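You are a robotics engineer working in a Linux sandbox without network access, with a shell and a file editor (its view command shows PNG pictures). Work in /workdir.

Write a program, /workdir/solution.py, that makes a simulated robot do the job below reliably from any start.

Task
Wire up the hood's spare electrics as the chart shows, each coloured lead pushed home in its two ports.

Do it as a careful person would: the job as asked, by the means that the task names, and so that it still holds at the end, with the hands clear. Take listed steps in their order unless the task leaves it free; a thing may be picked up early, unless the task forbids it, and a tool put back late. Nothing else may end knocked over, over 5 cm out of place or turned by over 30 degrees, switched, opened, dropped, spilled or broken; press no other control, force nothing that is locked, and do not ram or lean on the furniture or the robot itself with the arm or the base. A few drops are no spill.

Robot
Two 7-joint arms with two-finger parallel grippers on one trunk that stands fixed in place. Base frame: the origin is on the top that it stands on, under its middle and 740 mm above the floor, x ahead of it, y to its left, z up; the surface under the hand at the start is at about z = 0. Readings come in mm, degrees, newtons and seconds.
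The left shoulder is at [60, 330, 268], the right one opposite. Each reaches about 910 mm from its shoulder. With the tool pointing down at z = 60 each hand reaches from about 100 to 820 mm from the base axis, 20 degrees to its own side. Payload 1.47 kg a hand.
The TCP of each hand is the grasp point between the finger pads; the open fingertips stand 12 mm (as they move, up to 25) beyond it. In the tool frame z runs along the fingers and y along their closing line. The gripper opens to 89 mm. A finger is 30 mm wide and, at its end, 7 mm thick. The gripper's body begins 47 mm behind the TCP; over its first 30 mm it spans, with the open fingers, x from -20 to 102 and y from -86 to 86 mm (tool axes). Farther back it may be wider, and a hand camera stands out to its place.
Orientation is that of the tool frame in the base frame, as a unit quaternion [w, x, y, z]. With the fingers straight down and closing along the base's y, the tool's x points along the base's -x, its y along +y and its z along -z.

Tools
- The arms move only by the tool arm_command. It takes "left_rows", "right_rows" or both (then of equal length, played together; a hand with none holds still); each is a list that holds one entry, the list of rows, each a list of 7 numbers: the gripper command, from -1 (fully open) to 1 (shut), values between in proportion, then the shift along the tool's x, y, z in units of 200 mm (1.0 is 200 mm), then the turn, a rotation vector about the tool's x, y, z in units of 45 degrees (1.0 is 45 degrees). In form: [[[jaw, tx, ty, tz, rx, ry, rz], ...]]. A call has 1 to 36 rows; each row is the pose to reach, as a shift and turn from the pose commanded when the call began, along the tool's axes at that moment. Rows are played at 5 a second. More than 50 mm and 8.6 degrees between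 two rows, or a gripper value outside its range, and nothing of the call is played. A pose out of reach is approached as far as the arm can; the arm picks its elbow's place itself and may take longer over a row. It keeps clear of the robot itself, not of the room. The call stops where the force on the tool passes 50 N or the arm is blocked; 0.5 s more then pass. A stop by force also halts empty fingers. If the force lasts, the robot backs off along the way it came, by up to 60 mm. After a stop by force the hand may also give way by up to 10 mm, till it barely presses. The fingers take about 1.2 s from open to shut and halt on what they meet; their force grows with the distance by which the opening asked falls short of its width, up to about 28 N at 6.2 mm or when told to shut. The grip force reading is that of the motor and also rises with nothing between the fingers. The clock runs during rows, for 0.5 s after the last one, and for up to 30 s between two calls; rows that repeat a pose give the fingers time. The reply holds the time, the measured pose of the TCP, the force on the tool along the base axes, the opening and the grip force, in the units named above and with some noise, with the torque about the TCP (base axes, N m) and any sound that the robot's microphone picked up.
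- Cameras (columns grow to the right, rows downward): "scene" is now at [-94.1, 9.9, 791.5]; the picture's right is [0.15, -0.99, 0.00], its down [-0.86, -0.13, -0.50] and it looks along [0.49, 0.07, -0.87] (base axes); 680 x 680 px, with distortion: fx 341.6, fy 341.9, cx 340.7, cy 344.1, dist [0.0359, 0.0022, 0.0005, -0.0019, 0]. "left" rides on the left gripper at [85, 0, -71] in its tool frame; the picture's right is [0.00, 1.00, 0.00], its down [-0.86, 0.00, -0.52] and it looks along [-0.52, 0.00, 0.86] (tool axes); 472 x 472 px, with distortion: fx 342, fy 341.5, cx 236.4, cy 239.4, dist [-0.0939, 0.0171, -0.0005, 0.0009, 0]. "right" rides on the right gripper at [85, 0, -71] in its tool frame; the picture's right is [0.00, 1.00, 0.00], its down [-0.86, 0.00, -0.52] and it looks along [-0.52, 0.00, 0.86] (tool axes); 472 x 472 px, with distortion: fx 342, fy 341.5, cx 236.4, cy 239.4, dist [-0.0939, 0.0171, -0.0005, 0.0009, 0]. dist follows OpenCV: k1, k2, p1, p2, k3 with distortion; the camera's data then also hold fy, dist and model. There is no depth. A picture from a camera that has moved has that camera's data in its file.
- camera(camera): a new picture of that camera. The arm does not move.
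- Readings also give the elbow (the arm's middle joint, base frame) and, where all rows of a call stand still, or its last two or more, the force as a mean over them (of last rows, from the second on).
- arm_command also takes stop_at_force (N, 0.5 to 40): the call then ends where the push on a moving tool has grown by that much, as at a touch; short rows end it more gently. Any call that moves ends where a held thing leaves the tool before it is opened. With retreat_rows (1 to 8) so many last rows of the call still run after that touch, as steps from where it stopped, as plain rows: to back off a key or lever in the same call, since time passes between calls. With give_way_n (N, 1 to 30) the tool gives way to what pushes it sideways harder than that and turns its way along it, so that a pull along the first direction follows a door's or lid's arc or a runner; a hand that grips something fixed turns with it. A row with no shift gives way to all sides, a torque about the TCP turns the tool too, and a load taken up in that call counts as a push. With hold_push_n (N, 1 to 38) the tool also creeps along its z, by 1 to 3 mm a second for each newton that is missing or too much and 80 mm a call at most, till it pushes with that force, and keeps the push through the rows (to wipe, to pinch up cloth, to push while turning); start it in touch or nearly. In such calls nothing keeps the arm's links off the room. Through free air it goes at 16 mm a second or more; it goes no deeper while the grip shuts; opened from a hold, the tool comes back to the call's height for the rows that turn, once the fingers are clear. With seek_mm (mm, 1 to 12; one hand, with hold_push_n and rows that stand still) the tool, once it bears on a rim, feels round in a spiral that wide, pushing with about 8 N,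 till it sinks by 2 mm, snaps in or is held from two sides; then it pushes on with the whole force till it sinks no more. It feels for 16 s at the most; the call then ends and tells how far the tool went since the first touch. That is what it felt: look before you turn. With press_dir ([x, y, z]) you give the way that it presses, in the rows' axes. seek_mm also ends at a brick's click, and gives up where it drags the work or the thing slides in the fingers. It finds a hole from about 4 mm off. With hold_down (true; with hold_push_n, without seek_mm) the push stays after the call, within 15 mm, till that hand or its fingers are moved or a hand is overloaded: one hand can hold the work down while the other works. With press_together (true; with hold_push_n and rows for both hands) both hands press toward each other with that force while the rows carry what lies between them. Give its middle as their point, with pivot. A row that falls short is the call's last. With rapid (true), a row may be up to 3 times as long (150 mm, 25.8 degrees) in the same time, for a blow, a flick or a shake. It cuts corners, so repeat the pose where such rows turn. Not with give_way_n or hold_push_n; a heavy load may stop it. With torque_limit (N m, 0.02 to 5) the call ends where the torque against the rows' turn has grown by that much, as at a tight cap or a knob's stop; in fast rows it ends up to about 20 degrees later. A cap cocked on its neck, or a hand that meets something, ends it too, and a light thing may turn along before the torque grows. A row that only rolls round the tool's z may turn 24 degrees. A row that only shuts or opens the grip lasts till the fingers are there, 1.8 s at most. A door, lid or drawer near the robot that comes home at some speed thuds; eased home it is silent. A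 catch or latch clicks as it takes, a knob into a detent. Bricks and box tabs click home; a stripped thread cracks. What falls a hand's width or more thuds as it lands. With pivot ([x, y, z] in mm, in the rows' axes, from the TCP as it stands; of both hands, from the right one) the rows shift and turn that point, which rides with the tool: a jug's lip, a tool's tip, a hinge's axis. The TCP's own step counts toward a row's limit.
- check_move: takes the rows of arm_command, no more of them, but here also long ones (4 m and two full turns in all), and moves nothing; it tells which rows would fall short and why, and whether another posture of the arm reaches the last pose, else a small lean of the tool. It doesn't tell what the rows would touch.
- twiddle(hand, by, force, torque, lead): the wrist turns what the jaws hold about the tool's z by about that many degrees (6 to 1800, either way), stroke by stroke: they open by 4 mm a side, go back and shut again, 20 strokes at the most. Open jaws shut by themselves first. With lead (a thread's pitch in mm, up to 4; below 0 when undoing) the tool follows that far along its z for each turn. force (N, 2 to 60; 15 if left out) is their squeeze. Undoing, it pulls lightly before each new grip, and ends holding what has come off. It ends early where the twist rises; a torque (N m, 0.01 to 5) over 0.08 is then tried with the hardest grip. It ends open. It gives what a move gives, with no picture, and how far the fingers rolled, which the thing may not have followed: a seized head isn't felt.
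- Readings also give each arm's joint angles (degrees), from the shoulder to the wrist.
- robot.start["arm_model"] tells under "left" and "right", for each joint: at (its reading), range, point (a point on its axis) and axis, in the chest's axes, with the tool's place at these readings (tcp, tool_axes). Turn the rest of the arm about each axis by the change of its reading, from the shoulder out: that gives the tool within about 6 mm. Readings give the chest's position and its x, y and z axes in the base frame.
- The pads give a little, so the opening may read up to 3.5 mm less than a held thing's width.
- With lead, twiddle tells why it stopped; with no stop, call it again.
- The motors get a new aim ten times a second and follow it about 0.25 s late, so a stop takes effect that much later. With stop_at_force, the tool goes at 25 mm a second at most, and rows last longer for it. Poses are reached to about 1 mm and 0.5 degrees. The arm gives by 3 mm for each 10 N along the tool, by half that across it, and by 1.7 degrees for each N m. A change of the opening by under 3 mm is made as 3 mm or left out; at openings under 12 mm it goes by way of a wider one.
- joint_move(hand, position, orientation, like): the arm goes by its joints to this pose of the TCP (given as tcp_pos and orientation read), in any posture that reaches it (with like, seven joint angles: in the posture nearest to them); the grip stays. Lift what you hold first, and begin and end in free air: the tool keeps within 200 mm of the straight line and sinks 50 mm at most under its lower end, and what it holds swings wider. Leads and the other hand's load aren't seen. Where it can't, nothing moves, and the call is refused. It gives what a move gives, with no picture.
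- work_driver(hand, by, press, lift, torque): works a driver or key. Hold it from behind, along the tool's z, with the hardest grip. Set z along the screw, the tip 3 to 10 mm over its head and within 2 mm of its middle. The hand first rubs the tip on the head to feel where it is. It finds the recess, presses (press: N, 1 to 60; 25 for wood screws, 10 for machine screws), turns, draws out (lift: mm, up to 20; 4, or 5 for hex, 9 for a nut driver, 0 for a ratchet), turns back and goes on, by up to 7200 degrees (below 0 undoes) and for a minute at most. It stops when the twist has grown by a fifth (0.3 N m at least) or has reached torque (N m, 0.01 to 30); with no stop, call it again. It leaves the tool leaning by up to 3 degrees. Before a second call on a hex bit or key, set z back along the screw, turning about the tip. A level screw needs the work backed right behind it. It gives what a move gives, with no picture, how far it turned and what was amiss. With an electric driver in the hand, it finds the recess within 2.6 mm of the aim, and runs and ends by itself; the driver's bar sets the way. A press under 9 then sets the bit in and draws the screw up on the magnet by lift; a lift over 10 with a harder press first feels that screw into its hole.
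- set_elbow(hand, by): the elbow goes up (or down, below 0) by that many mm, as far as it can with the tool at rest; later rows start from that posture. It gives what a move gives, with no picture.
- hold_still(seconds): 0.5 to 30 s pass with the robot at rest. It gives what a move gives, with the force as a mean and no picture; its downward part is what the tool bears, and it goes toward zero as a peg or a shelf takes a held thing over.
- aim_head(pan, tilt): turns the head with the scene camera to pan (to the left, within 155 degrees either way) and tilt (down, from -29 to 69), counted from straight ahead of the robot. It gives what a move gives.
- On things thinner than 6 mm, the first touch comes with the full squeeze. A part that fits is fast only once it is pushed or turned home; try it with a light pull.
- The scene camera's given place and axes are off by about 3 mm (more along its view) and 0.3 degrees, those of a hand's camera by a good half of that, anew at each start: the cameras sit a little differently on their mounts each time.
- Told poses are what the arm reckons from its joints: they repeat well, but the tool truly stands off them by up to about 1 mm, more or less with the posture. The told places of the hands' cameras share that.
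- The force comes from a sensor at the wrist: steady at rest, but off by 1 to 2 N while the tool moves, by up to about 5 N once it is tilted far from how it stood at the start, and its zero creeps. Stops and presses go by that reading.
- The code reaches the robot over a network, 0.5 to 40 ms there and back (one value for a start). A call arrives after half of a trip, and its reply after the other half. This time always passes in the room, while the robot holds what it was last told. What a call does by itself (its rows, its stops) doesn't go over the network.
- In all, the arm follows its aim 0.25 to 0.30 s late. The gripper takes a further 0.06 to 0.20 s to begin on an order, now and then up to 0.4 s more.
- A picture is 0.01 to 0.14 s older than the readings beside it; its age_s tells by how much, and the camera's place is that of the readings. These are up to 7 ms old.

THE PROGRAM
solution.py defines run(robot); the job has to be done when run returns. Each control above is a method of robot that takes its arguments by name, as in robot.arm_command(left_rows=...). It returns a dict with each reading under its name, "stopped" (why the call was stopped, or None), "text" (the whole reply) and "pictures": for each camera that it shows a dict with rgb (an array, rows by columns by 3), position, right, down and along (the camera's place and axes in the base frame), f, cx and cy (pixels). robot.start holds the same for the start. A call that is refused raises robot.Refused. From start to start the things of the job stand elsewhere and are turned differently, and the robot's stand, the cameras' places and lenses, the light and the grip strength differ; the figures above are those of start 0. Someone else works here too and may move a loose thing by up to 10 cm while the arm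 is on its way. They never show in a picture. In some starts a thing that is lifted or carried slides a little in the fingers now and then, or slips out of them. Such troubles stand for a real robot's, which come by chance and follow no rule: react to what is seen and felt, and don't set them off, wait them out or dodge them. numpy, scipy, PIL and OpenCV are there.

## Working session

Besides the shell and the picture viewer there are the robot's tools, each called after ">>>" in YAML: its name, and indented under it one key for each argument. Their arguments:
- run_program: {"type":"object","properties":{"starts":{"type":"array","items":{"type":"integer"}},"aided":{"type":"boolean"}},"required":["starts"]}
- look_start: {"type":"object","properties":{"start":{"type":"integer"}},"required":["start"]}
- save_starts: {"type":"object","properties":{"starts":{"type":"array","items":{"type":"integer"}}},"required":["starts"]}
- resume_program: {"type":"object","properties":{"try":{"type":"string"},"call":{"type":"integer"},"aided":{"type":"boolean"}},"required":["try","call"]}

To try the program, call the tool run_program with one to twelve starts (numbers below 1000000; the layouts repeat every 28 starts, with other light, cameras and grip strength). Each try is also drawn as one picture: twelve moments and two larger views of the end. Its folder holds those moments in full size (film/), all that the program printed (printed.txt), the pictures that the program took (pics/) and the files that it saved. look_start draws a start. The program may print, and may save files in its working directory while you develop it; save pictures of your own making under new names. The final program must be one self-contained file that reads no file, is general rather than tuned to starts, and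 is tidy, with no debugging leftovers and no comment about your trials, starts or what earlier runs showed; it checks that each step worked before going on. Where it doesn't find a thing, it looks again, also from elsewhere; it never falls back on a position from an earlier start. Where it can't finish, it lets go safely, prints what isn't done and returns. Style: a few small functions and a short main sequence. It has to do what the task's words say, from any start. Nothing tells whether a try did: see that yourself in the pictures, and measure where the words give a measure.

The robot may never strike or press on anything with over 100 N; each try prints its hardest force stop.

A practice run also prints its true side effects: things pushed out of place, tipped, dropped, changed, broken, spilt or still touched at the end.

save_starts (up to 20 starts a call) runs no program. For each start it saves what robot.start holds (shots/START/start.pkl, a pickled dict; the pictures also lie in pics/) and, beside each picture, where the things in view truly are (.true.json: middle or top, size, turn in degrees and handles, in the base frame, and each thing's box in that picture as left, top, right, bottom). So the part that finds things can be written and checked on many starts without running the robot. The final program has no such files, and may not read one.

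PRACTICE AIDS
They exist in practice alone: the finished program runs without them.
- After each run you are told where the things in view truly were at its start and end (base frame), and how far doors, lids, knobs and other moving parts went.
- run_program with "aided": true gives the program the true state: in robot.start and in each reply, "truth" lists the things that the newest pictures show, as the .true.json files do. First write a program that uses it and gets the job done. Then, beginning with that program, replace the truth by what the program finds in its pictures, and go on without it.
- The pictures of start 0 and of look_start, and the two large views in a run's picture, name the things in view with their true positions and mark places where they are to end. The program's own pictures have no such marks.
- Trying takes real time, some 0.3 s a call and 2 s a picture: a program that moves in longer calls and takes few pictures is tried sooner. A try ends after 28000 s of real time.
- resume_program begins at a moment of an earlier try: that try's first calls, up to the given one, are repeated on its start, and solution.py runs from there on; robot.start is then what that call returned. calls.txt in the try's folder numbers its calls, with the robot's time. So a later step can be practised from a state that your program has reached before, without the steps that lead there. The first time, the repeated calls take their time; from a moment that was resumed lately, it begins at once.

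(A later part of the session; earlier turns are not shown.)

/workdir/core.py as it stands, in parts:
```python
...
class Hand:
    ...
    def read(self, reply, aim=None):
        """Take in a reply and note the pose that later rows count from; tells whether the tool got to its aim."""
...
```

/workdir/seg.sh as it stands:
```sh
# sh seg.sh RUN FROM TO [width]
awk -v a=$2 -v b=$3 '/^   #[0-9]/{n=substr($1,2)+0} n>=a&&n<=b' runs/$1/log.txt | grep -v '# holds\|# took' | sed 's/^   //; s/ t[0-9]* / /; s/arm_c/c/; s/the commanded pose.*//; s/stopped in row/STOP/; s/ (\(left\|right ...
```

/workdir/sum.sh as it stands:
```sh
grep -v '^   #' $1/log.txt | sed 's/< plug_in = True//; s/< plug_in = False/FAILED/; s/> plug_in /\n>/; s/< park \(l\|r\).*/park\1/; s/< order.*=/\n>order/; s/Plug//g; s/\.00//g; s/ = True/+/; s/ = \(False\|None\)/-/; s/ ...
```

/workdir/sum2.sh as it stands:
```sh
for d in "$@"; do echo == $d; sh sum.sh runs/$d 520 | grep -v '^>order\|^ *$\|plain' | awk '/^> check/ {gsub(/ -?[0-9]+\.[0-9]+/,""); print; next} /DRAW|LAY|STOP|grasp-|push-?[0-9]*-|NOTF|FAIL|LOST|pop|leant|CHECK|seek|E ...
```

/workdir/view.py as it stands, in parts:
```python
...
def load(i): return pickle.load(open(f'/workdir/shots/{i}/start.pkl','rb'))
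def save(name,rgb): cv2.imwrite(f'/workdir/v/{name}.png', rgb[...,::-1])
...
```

```bash
cd /workdir && sh sum2.sh 019_start159 019_start161 019_start162 019_start164 019_start165 019_start166 | sed 's/ y0 s1//g' | grep 'DRAW\|LAY\|STOP\|grasp-\|[0-9]-(\|NOTF\|==\|check' | sed 's/\( [lr]grasp+ press-\?[0-9]*+\)\{4,\}/ ...presses/g'; cat > t16.py <<'E'
import re,glob,collections
T=collections.defaultdict(list)
for f in sorted(glob.glob('runs/01[69]_start*/log.txt')+glob.glob('runs/02*_start*/log.txt')):
    L=[l for l in open(f).read().split('\n') if not l.startswith('   #')]
    for i,l in enumerate(L):
        if re.match(r'[lr]grasp',l) and not re.match(r'(DRAW|LAY|press|push|[-\d.]+$|inf|CHECK|< park|> check|pop)',L[i-1]) :
            m=re.match(r'B9\+(\d+):(\d+)',L[i-1]); r,t=(int(m[1]),int(m[2])) if m else (0,0)
            o='g' if 'grasp-' in l else 'S' if re.match('STOP|LOST',L[i+1]) else '+' if re.match(r'push-?\d+\+',L[i+1]) else 'p'
            T[r,min(int((t-.3*r)//10),4)].append(o)
for k in sorted(T): print('run_up %d crowd %d0+'%k,dict(collections.Counter(T[k])))
E
python t16.py
```

```text
== 019_start159
> purple v10 ((-50,308 y10)) DRAW#188 lgrasp+ pop push15+s ->((-220,210)) v12 ((-175,295 y94)) lgrasp+ push235+s 
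> black NOTFOUND OWNPORT -1.0 1.25 inf inf 0.0 rgrasp-#435 press-295- NOTFOUND OWNPORT -1.25 0.75 inf inf -0.25 rgrasp-#488 press-295- NOTFOUND OWNPORT -1.25 inf inf inf -0.25 v50 ((-28,-294 y-48 s0.52)) DRAW#545 rgrasp+ pop push-75+ ->((-220,120)) v51 ((-209,78 y111)) rgrasp+ push-295+ 
> check real 2053 s 
== 019_start161
> blue v8 ((-58,67 y-38 s0.78)) DRAW#139 lgrasp+ pop push330+ ->((-220,120)) v13 ((-131,131 y-81)) DRAW#179 lgrasp+ pop push330+ ->((-220,150)) v14 ((-191,153 y-106)) B9+36:50 lgrasp+ push135-(seek#216) lgrasp+ press135+ pop v15 ((-177,194 y-90)) B9+24:68 lgrasp+ push135+(seek#247) 
> brown v16 ((-132,220 y32) (-140,242 y36 s0.82)) LAY40#255 lgrasp+ v17 C64+0:1->(F(-220,150 y0) F(-220,-30 y0) 440) v18 ((-212,109 y27)) lgrasp+ push105-(seek#291) v19 ((-227,96 y31 s0.75)) B9+0:20 lgrasp+ push105+ 
> black NOTFOUND OWNPORT 0.5 inf inf inf 0.5 DRAW#533 rgrasp+ pop push-295+ ->((-220,-60)) v41 ((-197,-94 y100)) DRAW#553 rgrasp+ pop push-295+ ->((-220,-120)) v42 ((-205,-139 y108)) rgrasp+ push-75+s 
> red v44 ((-48,-67 y39 s0.79)) DRAW#611 rgrasp+ pop push-265+ ->((-220,-60)) v45 ((-207,-88 y103)) DRAW#631 rgrasp+ pop push-265+ ->((-220,-0)) v46 ((-198,-48 y95)) B9+0:24 rgrasp+ push-105+ 
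> orange v47 ((-13,-380 y-30) (-30,-411 y-31 s0.85)) LAY40#669 rgrasp+ v48 C64+0:4->(F(-220,-60 y0) F(-220,120 y0) 440) v49 ((-201,-25 y-10)) rgrasp+ push-15-(seek#706) v50 ((-241,-11 y-24 s0.73)) B9+36:34 rgrasp+ push-15+s 
> check real 2806 s 
== 019_start162
> blue v6 ((-64,85 y-18 s0.63)) DRAW#99 lgrasp+ pop push330+ ->((-220,90)) v7 ((-209,130 y-102)) B9+36:17 lgrasp+ push135+ 
> brown v9 ((-23,212 y-8 s0.67)) DRAW#156 lgrasp+ pop push360+ ->((-220,90)) v10 ((-192,129 y-94)) DRAW#178 lgrasp+ pop push360+ ->((-220,150)) v11 ((-195,154 y-86)) B9+24:36 lgrasp+ push105+s 
> green v15 ((-130,283 y97) (-137,317 y78 s0.72)) LAY40#266 lgrasp+ v16 C64+0:19->(F(-220,90 y0) F(-220,-90 y0) 440) v17 ((-242,63 y35)) lgrasp+ push45+s 
> white v25 ((-45,-140 y-14)) DRAW#401 rgrasp+ pop push-205+ ->((-220,-30)) v27 ((-218,-100 y132)) rgrasp+ push-45+ 
> black v28 ((-128,-290 y-60 s0.65)) LAY40#445 lgrasp+ v29 C114+0:1->(F(-220,-120 y0) F(-220,60 y0) 440) v31 ((-169,-65 y17)) rgrasp+ push-75+s 
> check rgrasp+ press-205+ rgrasp+ press-45+ lgrasp+ press135+ real 2321 s 
== 019_start164
> blue v12 ((-52,18 y-17 s0.67)) DRAW#209 lgrasp+ pop push330+ ->((-220,90)) v13 ((-195,110 y-88)) B9+60:37 lgrasp+ push135+ 
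> yellow v23 ((-81,-245 y-33)) DRAW#394 rgrasp+ pop push-325+ ->((-220,-120)) v24 ((-197,-147 y108)) rgrasp+ push-135+ 
> red v26 ((-59,-15 y25)) DRAW#452 rgrasp+ pop push-265+ ->((-220,-90)) v27 ((-211,-103 y92 s0.79)) rgrasp+ push-105+ 
> check lgrasp+ press-45+ rgrasp+ press-205+ real 1762 s 
== 019_start165
> green v9 ((-42,408 y-6) (-46,373 y-5 s0.91)) B9+24:20 lgrasp-#158 v10 ((-42,408 y-6) (-46,373 y-5 s0.91)) lgrasp+ push300+ 
> green v11 ((-36,368 y40)) DRAW#183 lgrasp+ pop push300+ ->((-220,60)) v12 ((-198,102 y-92)) lgrasp+ push45+ 
> black v23 ((-20,-204 y-19)) DRAW#368 rgrasp+ pop push-295+ ->((-220,-90)) v24 ((-182,-78 y73 s0.78)) B9+60:33 rgrasp+ push-75+ 
> red v25 ((-104,-24 y5) (-99,-57 y-5 s0.63)) B9+48:35 rgrasp-#412 v26 ((-100,-21 y-4)) rgrasp+ push-105+ 
> check real 1669 s 
== 019_start166
> black v21 ((-72,-261 y-39) (-96,-289 y-45 s0.76)) LAY40#365 lgrasp+ v22 C134+0:3->(F(-220,-120 y0) F(-220,60 y0) 440) v24 ((-202,17 y74)) rgrasp+ push-75+ 
> check real 1470 s 
run_up 0 crowd 00+ {'+': 375, 'p': 11, 'S': 1}
run_up 0 crowd 10+ {'+': 1}
run_up 0 crowd 20+ {'+': 10}
run_up 0 crowd 30+ {'+': 3}
run_up 0 crowd 40+ {'+': 4, 'g': 1, 'p': 1}
run_up 24 crowd 00+ {'+': 8, 'g': 1}
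run_up 24 crowd 10+ {'+': 16, 'p': 1, 'g': 2}
run_up 24 crowd 20+ {'+': 6, 'S': 2}
run_up 24 crowd 30+ {'p': 1, 'g': 1, '+': 1}
run_up 24 crowd 40+ {'g': 5, '+': 1}
run_up 36 crowd 00+ {'+': 7}
run_up 36 crowd 10+ {'+': 11, 'S': 2, 'p': 1}
run_up 36 crowd 20+ {'+': 6, 'g': 2}
run_up 36 crowd 30+ {'+': 1, 'p': 2}
run_up 36 crowd 40+ {'g': 1}
run_up 48 crowd 00+ {'+': 1}
run_up 48 crowd 10+ {'+': 5, 'g': 3, 'S': 1}
run_up 48 crowd 20+ {'g': 1}
run_up 48 crowd 40+ {'S': 1, 'g': 1}
run_up 60 crowd 00+ {'+': 4, 'S': 2}
run_up 60 crowd 10+ {'g': 6, 'S': 2, '+': 6}
run_up 60 crowd 20+ {'S': 1, 'g': 2}
run_up 60 crowd 30+ {'g': 1}
run_up 60 crowd 40+ {'+': 1, 'g': 1}
```

```bash
cd /workdir && grep -n 'find v' runs/019_start165/log.txt | tail -4; sh seg.sh 019_start165 405 418 120 | grep -v '^#4[01][0-9] R c[0-9]* .*F\[.*el[-0-9]* $' ; python - <<'E'
import pickle,cv2,numpy as np
from view import save
def pic(r,n):
    p=pickle.load(open(f'runs/{r}/view{n:03d}.pkl','rb'))[0]; return cv2.imdecode(p['rgb'],1)
ims=[pic('019_start148',n) for n in (21,22,23)]+[pic('019_start151',n) for n in (25,26,27)]
save('a',np.vstack([np.hstack(ims[:3]),np.hstack(ims[3:])]))
E
```

```text
493:find v26 (Plug(-100,-21 y-4 s0.83))
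515:find v27 (Plug(-153,57 y94 s0.83))
538:find v28 (Plug(-72,-377 y10 s0.85) Plug(-65,-412 y11 s0.85))
561:find v29 (Plug(-60,-408 y-42 s0.77))
#405 R joint [-58.7,-61.7,179.3] y-0 w21.8 F[-1,-1,1] j[36,40,88,169,-75,52] el-267 
find v25 (Plug(-104,-24 y5 s0.81) Plug(-99,-57 y-5 s0.63))
#409 R joint [-156.2,-51.0,170.1] y-5 w21.8 F[0,0,1] j[12,43,115,170,-56,71] el-276 
B9+48:35
#413 R c1 [-109.2,-55.3,41.4] y-5 w15.6 F[1,-1,1] j[30,32,116,156,-41,78] el-236 STOP 1: the force on the tool passed it
rgrasp-#412
#417 R joint [-57.8,-54.9,180.1] y-0 w21.1 F[-1,-1,1] j[37,40,86,169,-75,53] el-262 
```

View /workdir/v/a.png

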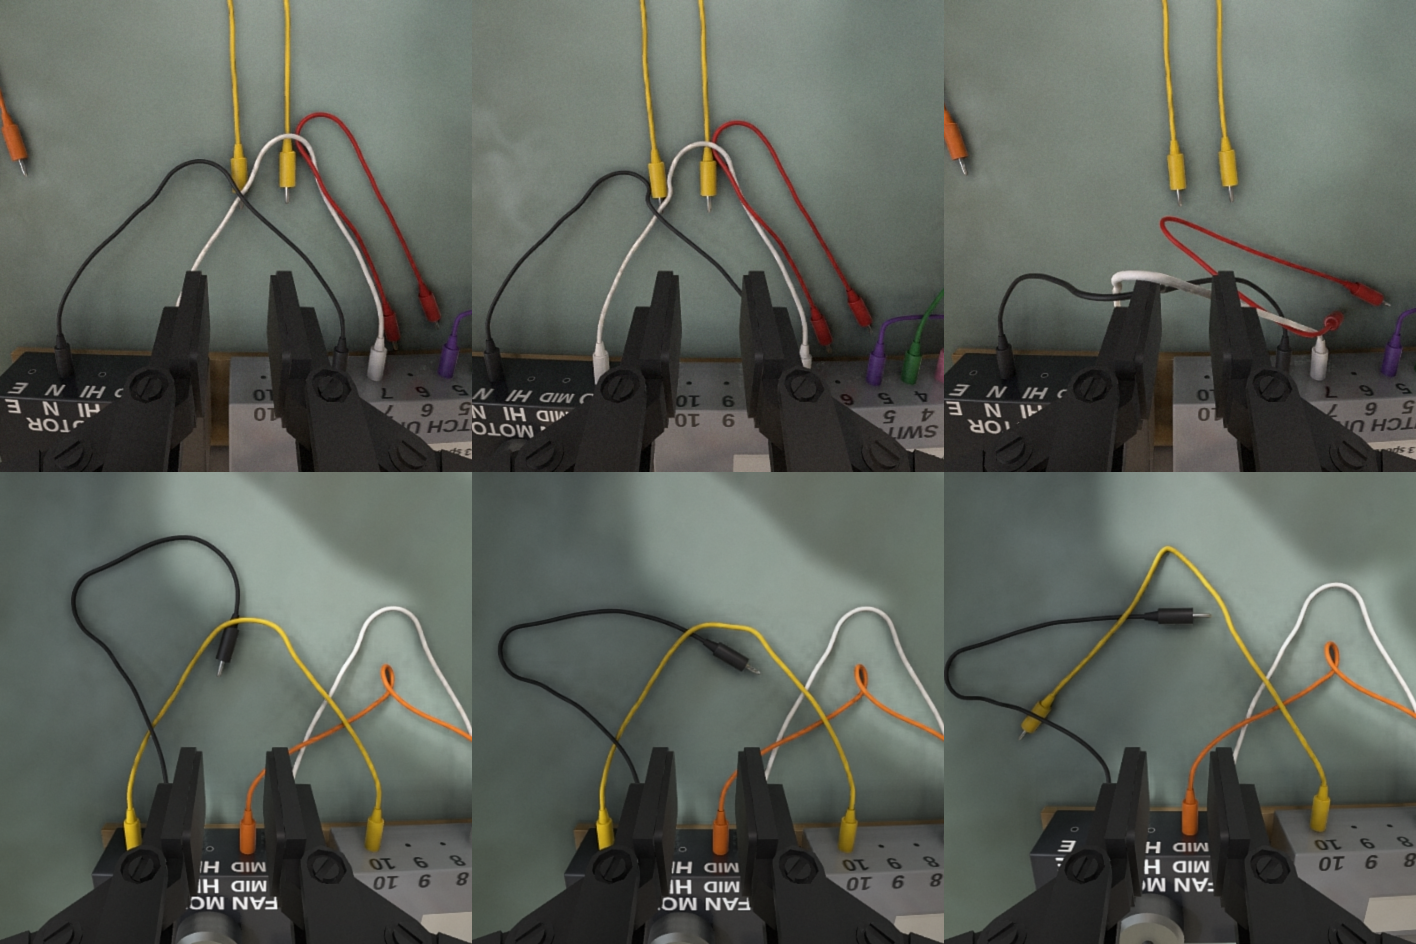

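```bash
cd /workdir && rm v/a.png; python lv.py raw 165:25,26 016_start116:12,13 016_start121:18,19 152:11,12,24 && echo ok
```

```text
ok
```

View /workdir/v/a.png

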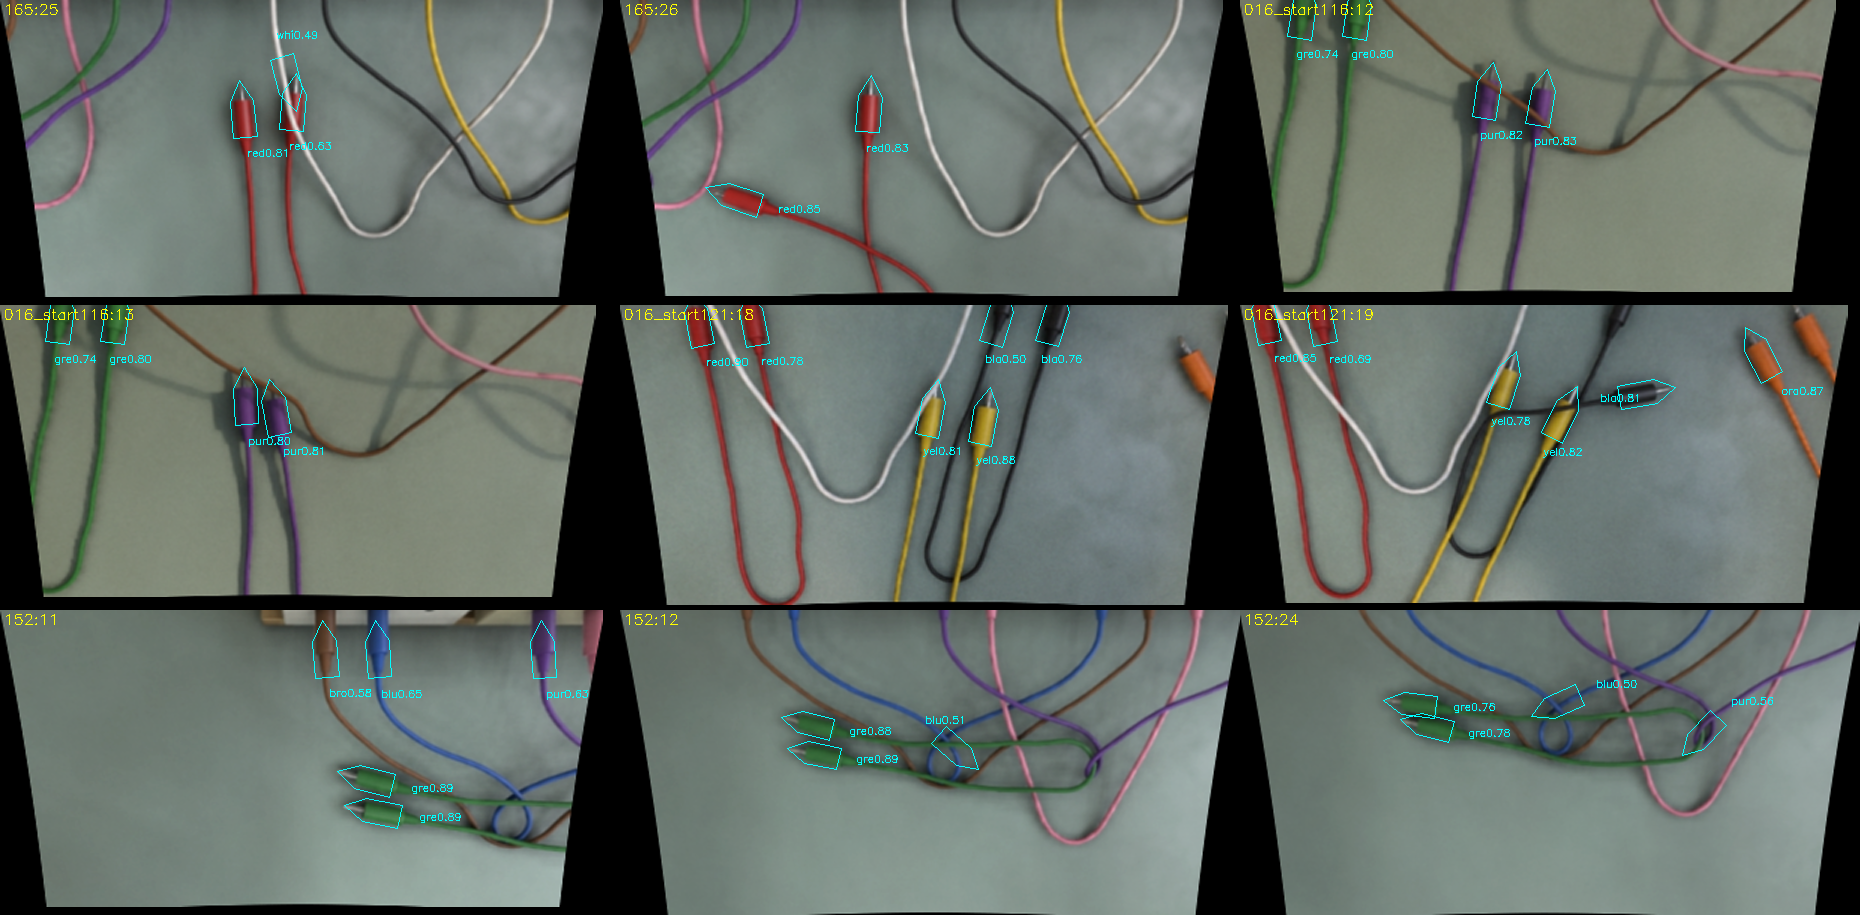

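```bash
cd /workdir
rm v/a.png; python lv.py raw 161:8,13,14 154:69,88,93 154:98,126,131 148:46 016_start118:28,33 && echo ok
```

```text
ok
```

View /workdir/v/a.png

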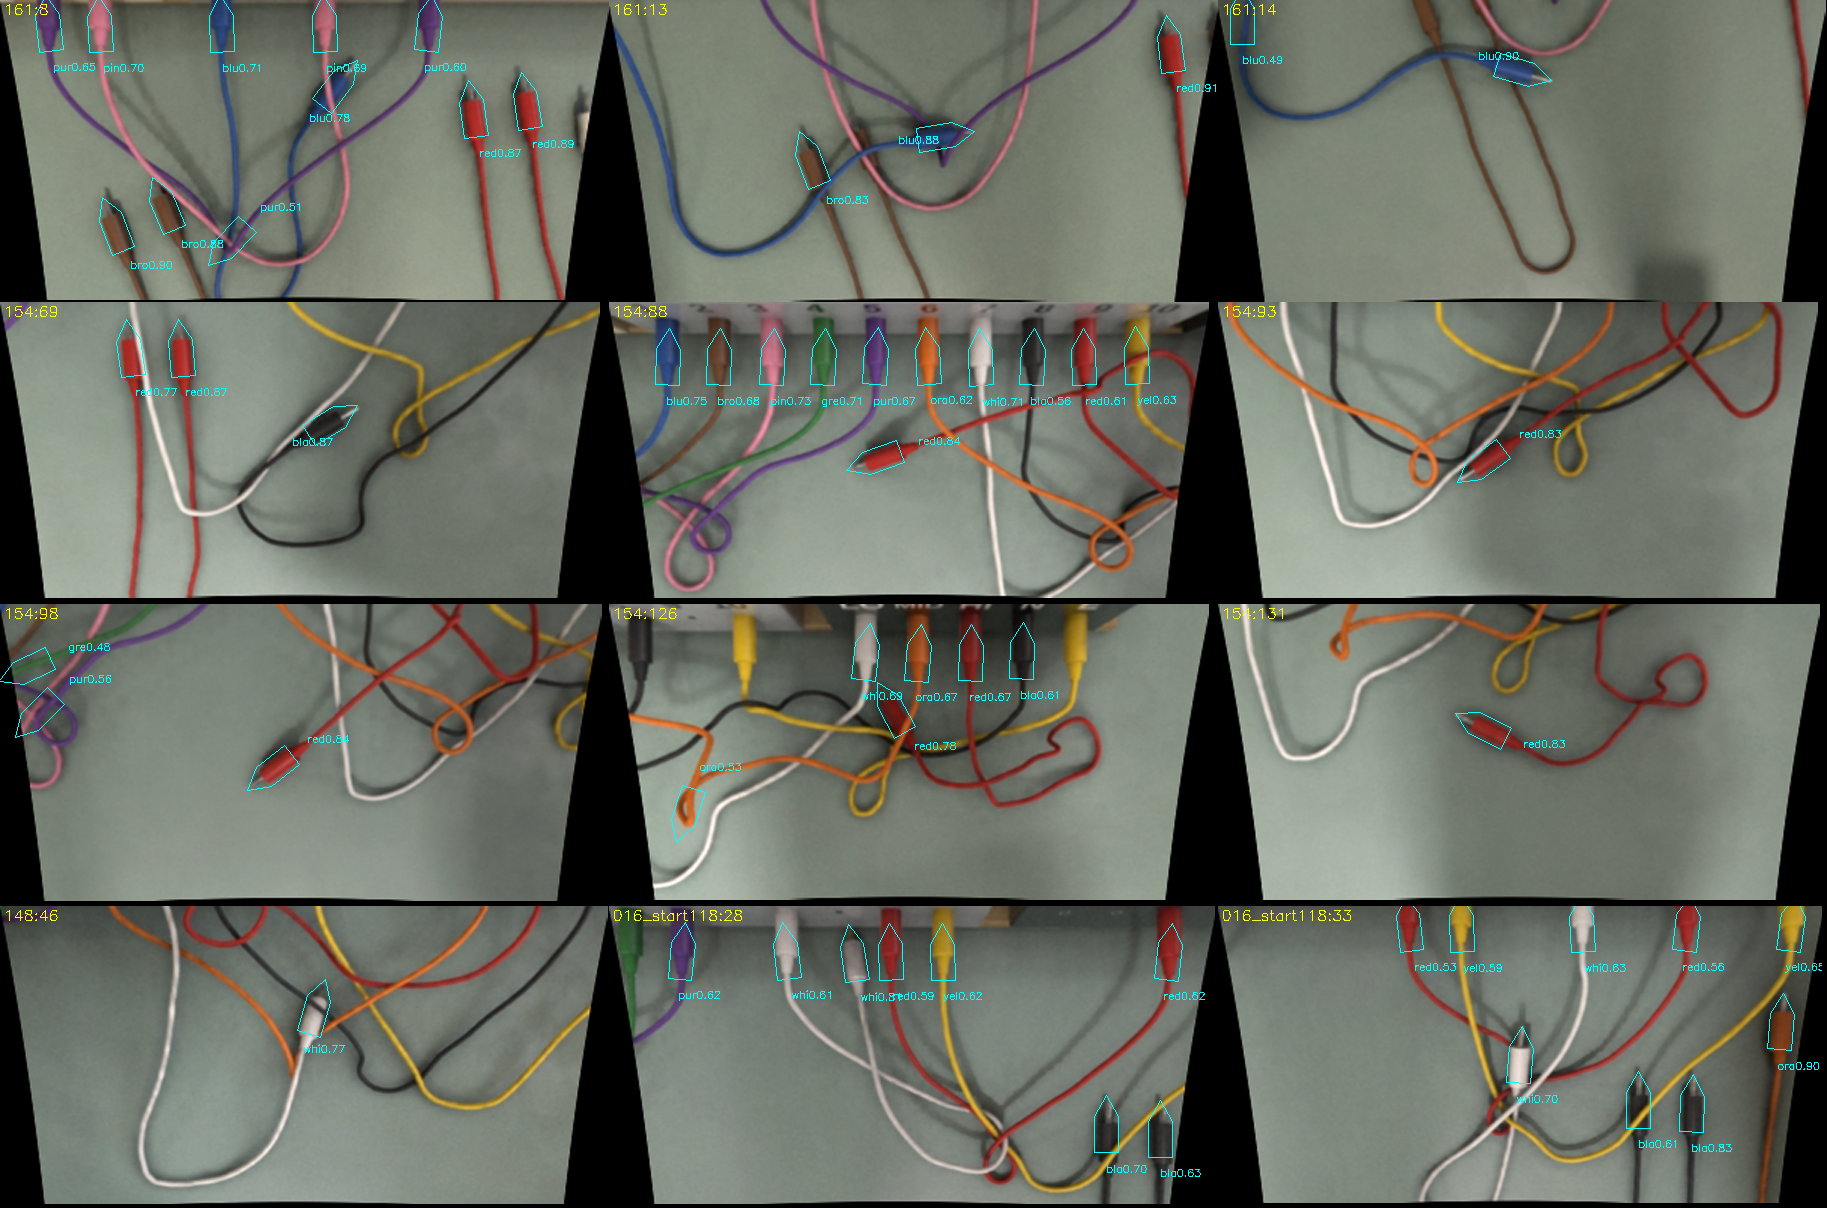

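```bash
cd /workdir; ls; wc -l core.py dev.py; sed -n 1,330p core.py
```

```text
boards.pkl
build.sh
core.py
dbg.py
dev.py
exp.py
lay.py
lv.py
mkset.py
mock.py
mockx.py
old
pics
runs
seg.sh
set.pkl
shots
solution.py
start0
sum.sh
sum2.sh
t1.py
t10.py
t11.py
t12.py
t13.py
t14.py
t15.py
t16.py
t2.py
t3.py
t4.py
t5.py
t6.py
t7.py
t8.py
t9.py
tc.py
tc2.py
v
view.py
 1035 core.py
  137 dev.py
 1172 total
"""Wires the hood's units as their chart shows. Lengths are in mm, angles in degrees, forces in N."""
from collections import namedtuple
from itertools import combinations, islice, permutations, product

import cv2
import numpy as np
from numpy.linalg import norm
from scipy import optimize
from scipy.spatial.transform import Rotation

# The board of units, measured ahead of its face and left of the switch unit's middle.
PORTS = np.r_[360, 330, 300, 235, 205, 135:-136:-30, -205:-326:-30].astype(float)
PORT_Z, BOX_TOP, BENCH = 42., 72., 600.
MAT, WOOD = (100, 117, 108), (115, 88, 55)
TOPS = [(0, 85, -350, 385, (70, 62, 52)), (0, 85, 275, 385, (190, 190, 188)),
        (48, 73, 331, 372, (165, 38, 35)), (0, 85, 179, 261, (175, 172, 138)),
        (0, 85, -160, 160, (115, 118, 130)), (42, 79, -99, 100, (180, 180, 175)),
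        (0, 85, -350, -180, (48, 50, 54))]

# Each lead's colour as the chart prints it, and its tone (see tone) against the mat.
INKS = dict(green=(70, 130, 80), purple=(100, 60, 150), brown=(115, 85, 65), pink=(235, 150, 185),
            blue=(50, 90, 175), red=(195, 45, 50), white=(235, 235, 235), yellow=(235, 205, 60),
            black=(45, 45, 48), orange=(230, 125, 55))
TONES = dict(green=(-.18, -.39, -.37), purple=(-.12, .4, .59), brown=(-.36, .36, -.21), pink=(.25, .49, .17),
             blue=(-.17, -.27, .48), red=(-.31, 1., .02), white=(.5, .12, .04), yellow=(.02, .26, -.98),
             black=(-.8, .09, .04), orange=(-.18, .61, -.62))
NEUTRAL, SURE, DOUBTFUL = ('white', 'black'), .6, .48
PLUG_RADIUS, PLUG_HALF, CORD_RADIUS, LEAD_LENGTH, FLUSH = 6., 12., 1.6, 400., 1.4

# The hand: the open finger's outline (tool x, z), its working opening and the TCP's working heights.
FINGER = np.array([(-14.3, -24), (-14.3, 10.4), (14.2, 10.4), (25.7, -.9), (25.7, -25)])
OUTLINE = np.array([(18, 45), (18, -45), (-30, 60), (-30, -60), (-105, 45), (-105, -45)])
OPENING, GRIP_BACK = 22., 9.
TOUCH_Z, GRIP_Z, SKIM_Z, CARRY_Z, CLEAR_Z, LOOK_Z, SURVEY_Z, HANG_Z = 25.2, 28.5, 38., 92., 170., 180., 270., 440.
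UP, ARM_BASES = np.array([0., 0., 1.]), np.array([(60., 330., 0.), (60., -330., 0.)])

# A loose plug as it was seen, and a way to take hold of it: where and on what the fingers shut, how far that is
# behind the plug's middle, from how far behind they come, and by how much the tool is turned against the plug.
Plug = namedtuple('Plug', 'middle yaw score')
Hold = namedtuple('Hold', 'grip radius behind run_up flip', defaults=(0, 0))


class Stuck(Exception):
    """A step that could not be done."""


# ---------------------------------------------------------------- geometry

def first(items):
    return items[0]


def heading(yaw):
    return np.array([np.cos(np.radians(yaw)), np.sin(np.radians(yaw)), 0.])


def bearing(vector):
    return np.degrees(np.arctan2(vector[1], vector[0]))


def wrap(angle):
    return (angle + 180) % 360 - 180


class Frame:
    """Level axes on the bench: ahead along yaw, left and up."""

    def __init__(self, origin, yaw):
        self.origin, self.yaw = np.array([origin[0], origin[1], 0.]), yaw
        self.axes = np.array([heading(yaw), heading(yaw + 90), UP])

    def at(self, ahead, left=0., up=0.):
        return self.origin + np.stack(np.broadcast_arrays(ahead, left, up), -1) @ self.axes

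    def local(self, point):
        return (point - self.origin) @ self.axes.T

    def pose(self, ahead, left, up, pitch=0.):
        """The tool there, fingers down and pitched forward, its camera behind it."""
        return self.at(ahead, left, up), Rotation.from_euler('ZY', [self.yaw, 180 - pitch], degrees=True)


def at_height(pose, up):
    return np.r_[pose[0][:2], up], pose[1]


def raised(pose):
    return at_height(pose, max(pose[0][2], CLEAR_Z))


def steps_along(start, path, pace):
    """The poses of a path, cut into steps that the arm takes in one row each."""
    steps = []
    for (p, r), (goal, facing) in zip([start, *path], path):
        turn = (r.inv() * facing).as_rotvec()
        count = int(max(norm(goal - p) / pace, np.degrees(norm(turn)) / 8.4)) + 1
        steps += [(p + k * (goal - p), r * Rotation.from_rotvec(k * turn)) for k in np.arange(1, count + 1) / count]
    return steps


def polish(misfit, start, steps):
    simplex = start + np.eye(len(start) + 1, len(start), -1) * steps
    return optimize.minimize(misfit, start, method='Nelder-Mead',
                             options=dict(initial_simplex=simplex, xatol=.05, fatol=1e-4))


# ---------------------------------------------------------------- pictures

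def camera_axes(pic):
    return np.array([pic['right'], pic['down'], pic['along']])


def project(pic, points):
    x, y, z = np.moveaxis((points - pic['position']) @ camera_axes(pic).T, -1, 0)
    z = np.maximum(z, .4 * np.hypot(x, y) + 1e-6)
    x, y = x / z, y / z
    k1, k2, p1, p2, k3 = pic['dist']
    r2 = x * x + y * y
    gain = 1 + r2 * (k1 + r2 * (k2 + r2 * k3))
    return np.stack([pic['cx'] + pic['f'] * (x * gain + 2 * p1 * x * y + p2 * (r2 + 2 * x * x)),
                     pic['cy'] + pic['fy'] * (y * gain + 2 * p2 * x * y + p1 * (r2 + 2 * y * y))], -1)


def sample(pic, image, points, outside=np.nan):
    """What an image taken like pic shows at a grid of points in the room."""
    pixels = project(pic, points).astype(np.float32)
    return cv2.remap(image, pixels[..., 0], pixels[..., 1], cv2.INTER_LINEAR, borderValue=(outside,) * 4)


def soften(image, width):
    return cv2.GaussianBlur(image, (0, 0), width)


def log_colour(rgb):
    return np.log(np.asarray(rgb, np.float32) + 12)


def tone(rgb, ground):
    """Lightness, redness and blueness of a colour against the ground that it lies on."""
    r, g, b = np.moveaxis(np.log((rgb / ground + .1) / 1.1), -1, 0)
    return np.stack([(r + g + b) / 3, r - g, b - g], -1).astype(np.float32)


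def camera_error(pic, position, rotation, width):
    """How far a hand camera sits off its told place, in its own axes, from the open fingers' outline."""
    edge = np.diff(FINGER, axis=0)[:, None]
    along = FINGER[:-1, None] + np.linspace(.2, .8, 15)[:, None] * edge
    outward = edge[..., ::-1] * (-1, 1) / norm(edge, axis=-1, keepdims=True)
    xz = np.array([along + outward, along - outward]).reshape(2, -1, 2)
    points = np.concatenate([np.insert(xz, 1, y, -1) for y in (width / 2, -width / 2)], 1)
    points = position + points @ rotation.as_matrix().T

    def misfit(error):
        outside, inside = sample(pic, grey, points - error @ camera_axes(pic))
        return np.nanmean(inside - outside)

    error = np.zeros(3)
    for blur in (4, 1.2):
        grey = soften(log_colour(pic['rgb']).mean(-1), blur)
        error = polish(misfit, error, 1).x
    return error


# ---------------------------------------------------------------- the board and its chart

def board_model():
    """Points on the units' tops and faces and on the mat before them, with their colours."""
    rows = [(a, BOX_TOP) for a in range(2, 85, 4)] + [(0, z) for z in range(16, 70, 8)]
    rows += [(-3, 9)] + [(a, 0) for a in range(-26, -10, 4)]
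    ahead, left, up = points = np.array([np.broadcast_arrays(a, np.arange(-368., 405, 4), z)
                                         for a, z in rows]).swapaxes(0, 1)
    colours = np.where(up[..., None] == 9, WOOD, MAT)
    for near, far, rightmost, leftmost, colour in TOPS:
        colours[(ahead >= near) & (ahead < far) & (left >= rightmost) & (left < leftmost) & (up > 12)] = colour
    return points, log_colour(colours)


def match_board(pic):
    """The board's frame in a picture of the head camera, and how well the board matches there."""
    def detail(image):
        image = image + 2 * (image - image.mean(-1, keepdims=True))
        return image - cv2.blur(image, (41, 41))

    def rough(yaw):
        turned = Frame((0, 0), yaw)
        view = detail(sample(pic, image, turned.at(ahead, left, BOX_TOP), 4.5))
        match = cv2.matchTemplate(view, model[points[2, :, 0] == BOX_TOP], cv2.TM_CCOEFF_NORMED)
        _, score, _, (j, i) = cv2.minMaxLoc(match)
        return score, *turned.at(ahead[i, j] - points[0, 0, 0], left[i, j] - points[1, 0, 0])[:2], yaw

    def misfit(x):
        view = detail(sample(pic, image, Frame(x, x[2]).at(*points), 4.5))
        return -np.corrcoef(view.ravel(), model.ravel())[0, 1]

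    points, colours = board_model()
    model, image = detail(colours), log_colour(pic['rgb'])
    ahead, left = np.mgrid[100:800:4., -800:800:4.]
    fit = polish(misfit, np.array(max(map(rough, np.arange(-90, 90, 3.)))[1:]), (12, 8, 2))
    return Frame(fit.x, fit.x[2]), -fit.fun


def match_ports(board, pics, turn):
    """The board's frame, turned by no more than turn, that fits the row of port holes, and the share that fit."""
    def moved(x):
        return Frame(board.at(x[0], x[1]), board.yaw + np.clip(x[2], -turn, turn))

    def holes(x):
        points = moved(x).at(0, PORTS[None], PORT_Z)
        return np.concatenate([sample(pic, dark, points)[0] for pic, dark in zip(pics, spots)])

    def misfit(x):
        return -np.nansum(holes(x))

    greys = [log_colour(pic['rgb']).mean(-1) for pic in pics]
    spots = [np.tanh(8 * (soften(grey, 4) - soften(grey, 2))) for grey in greys]
    best = polish(misfit, min(np.mgrid[-14:15:2, -10:11:2, -1.5:1.6:.5].reshape(3, -1).T, key=misfit), (1, 1, .2)).x
    seen = holes(best)
    return moved(best), np.mean(seen[np.isfinite(seen)] > .25)


def match_chart(pic, board):
    """Each colour's two ports, from the coloured dots under the chart's port names; None if unclear."""
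    def reading(row, start, scale):
        cost = unlike[row, np.round(start + scale * (PORTS[0] - PORTS)).astype(int)]
        colours = optimize.linear_sum_assignment(cost.repeat(2, 1))[1] // 2
        return cost[:, colours].trace(), colours, cost[:, colours]

    height, left = np.mgrid[30:-50:-1., 290:-290:-1.]
    view = sample(pic, pic['rgb'], board.at(218 + .342 * height, left, 275 + .94 * height), 0)
    paper = cv2.morphologyEx(cv2.blur(view, (3, 3)), cv2.MORPH_CLOSE, np.ones((41, 41))) + 1.
    ink = tone(cv2.blur(view, (3, 7)), paper)
    unlike = norm((ink[:, :, None] - tone(np.array(list(INKS.values())), 235.)) * (.7, 1, 1), axis=-1)
    _, colours, cost = min((reading(row, start, scale) for row in range(10, 70, 3) for start in range(30, 190)
                            for scale in np.linspace(.525, .545, 5)), key=first)
    dearer = cost - cost.diagonal()[:, None]
    if (dearer + dearer.T)[colours[:, None] != colours].min() > .1:
        return {name: list(PORTS[colours == k]) for k, name in enumerate(INKS)}


# ---------------------------------------------------------------- the leads on the mat

def mat_colour(rgb, known):
    """The bare mat's colour at every place of a view, under the light that falls there."""
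    hue = tone(rgb, np.median(rgb[known], 0) + 1.)[..., 1:]
    plain = cv2.erode(np.float32(known & (norm(hue, axis=-1) < .25)), np.ones((3, 3)))[..., None]
    filled = soften(rgb * plain, 12) / (soften(plain, 12)[..., None] + 1e-9)
    return cv2.medianBlur(np.where(plain > 0, rgb, filled).astype(np.uint8), 41) + 1.


def lead_shares(rgb, mat):
    """For every pixel, how likely it shows each lead and not the mat, a shadow or another lead's fringe."""
    tones = np.array(list(TONES.values()))
    ratios = 1.1 * np.exp(tones @ np.linalg.inv([[1 / 3, 1, 0], [1 / 3, -1, -1], [1 / 3, 0, 1]])) - .1
    expected = np.float32(mat[:, :, None] * ratios)
    expected = tone(expected / np.maximum(expected.max(-1, keepdims=True) / 255, 1), mat[:, :, None])
    expected = np.insert(expected, len(TONES), (-.15, 0, 0), 2)
    shading = [.35 if name in NEUTRAL else .15 for name in TONES] + [.25]
    seen = tone(rgb, mat)[:, :, None]
    off = seen - expected
    off[..., 0] = .35 * np.maximum(abs(off[..., 0]) - shading, 0)
    odds = np.exp(-45 * norm(off, axis=-1) / (.7 + norm(expected[..., 1:], axis=-1)))
    shares = np.float32(odds / odds.sum(-1, keepdims=True))[..., :-1]
    around = soften(shares * norm(seen * np.float32((.5, 1, 1)), axis=-1) ** 2, 1.5)
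    return shares * (around == around.max(-1, keepdims=True))


class TopView:
    """A hand camera's picture laid flat at a height, a pixel to the millimetre, and sorted by colour."""

    def __init__(self, pic, board, height=PLUG_RADIUS):
        self.board, self.eye, self.height = board, board.local(pic['position']), height
        rays = [(x, y, 1) for x in (-.72, .72) for y in (-.74, .08)] @ camera_axes(pic) @ board.axes.T
        corners = (self.eye + rays * (height - self.eye[2]) / rays[:, 2:])[:, :2]
        self.corner = corners.min(0)
        ahead, left = np.indices(np.ptp(corners, axis=0).astype(int)) + self.corner[:, None, None]
        points = board.at(ahead, left, height)
        column, row = np.moveaxis(project(pic, points), -1, 0)
        self.known = ((abs(row - 132) < 130) & (abs(column - 235.5) < 233) & (abs(left) < BENCH)
                      & ((ahead < -8 - height / 14) | (abs(left - 17) > 390)))
        self.rgb = sample(pic, soften(pic['rgb'], .7), points, 0)
        shares = lead_shares(self.rgb, mat_colour(self.rgb, self.known)) * self.known[..., None]
        self.leads, self.things = dict(zip(TONES, np.moveaxis(shares, -1, 0).copy())), shares.sum(-1)

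    def cells(self, points):
        """The rows and columns at which points on or above the view's plane appear."""
        rays = self.board.local(points) - self.eye
        return self.eye[:2] + rays[..., :2] * np.maximum((self.height - self.eye[2]) / rays[..., 2:], 1) - self.corner

    def at(self, image, points, outside=0.):
        cells = np.float32(self.cells(points))
        return cv2.remap(image, cells[..., 1], cells[..., 0], cv2.INTER_LINEAR, borderValue=outside)

    def shows(self, points):
        return self.at(np.float32(self.known), points).min() > .5

    def lead(self, colour):
        """The shares of one colour, filled in where other cords pass over it."""
        bridged = cv2.morphologyEx(self.leads[colour], cv2.MORPH_CLOSE, np.ones((11, 11)))
        return soften(np.minimum(bridged, self.leads[colour] + cv2.dilate(self.things - self.leads[colour], None)), .8)

    def likeness(self, image, frame, front=18):
        """How well a plug lying in this frame, seen from its cord up to front, explains an image."""
        along, across = np.mgrid[-34.:front, -10:11.]
        beyond = abs(across) - np.interp(along, [-24, -23, -13, -12, 12, 13], [1.6, 2.6, 4.3, 6, 6, -9])
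        seen = self.at(image, frame.at(along, across))
        return seen[beyond <= 0].mean() - seen[beyond > 1].mean()

    def plugs(self, colour, ports=()):
        """The plugs of a colour that are wholly in view and not in these ports, the clearest first."""
        def misfit(x):
            return -self.likeness(image, Frame(x, x[2]))

        image, found = self.lead(colour), []
        for port in ports:
            self.draw(image, self.board.at([0, -28], port, PORT_Z), 17, 0)
        blobs = cv2.blur(image, (9, 9)) - cv2.blur(image, (31, 31))
        for _ in range(6):
            _, strength, _, cell = cv2.minMaxLoc(blobs)
            if strength < .3:
                break
            spot = self.board.at(*(self.corner + cell[::-1]))
            guesses = (np.r_[(spot + shift * heading(yaw))[:2], yaw]
                       for yaw in range(0, 360, 10) for shift in range(-12, 13, 4))
            fit = polish(misfit, min(guesses, key=misfit), (2, 2, 5))
            plug = Plug(np.r_[fit.x[:2], 0], wrap(fit.x[2]), -fit.fun)
            cv2.circle(blobs, cell, 12, 0, -1)
            found += [plug] * int(plug.score > DOUBTFUL)
        found.sort(key=lambda plug: -plug.score)
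        return [plug for k, plug in enumerate(found) if self.shows(Frame(*plug[:2]).at(*np.mgrid[-30:11:10, -3:4:6]))
                and not any(np.all(abs(Frame(*other[:2]).local(plug.middle)[:2]) < (30, 9)) for other in found[:k])]
```

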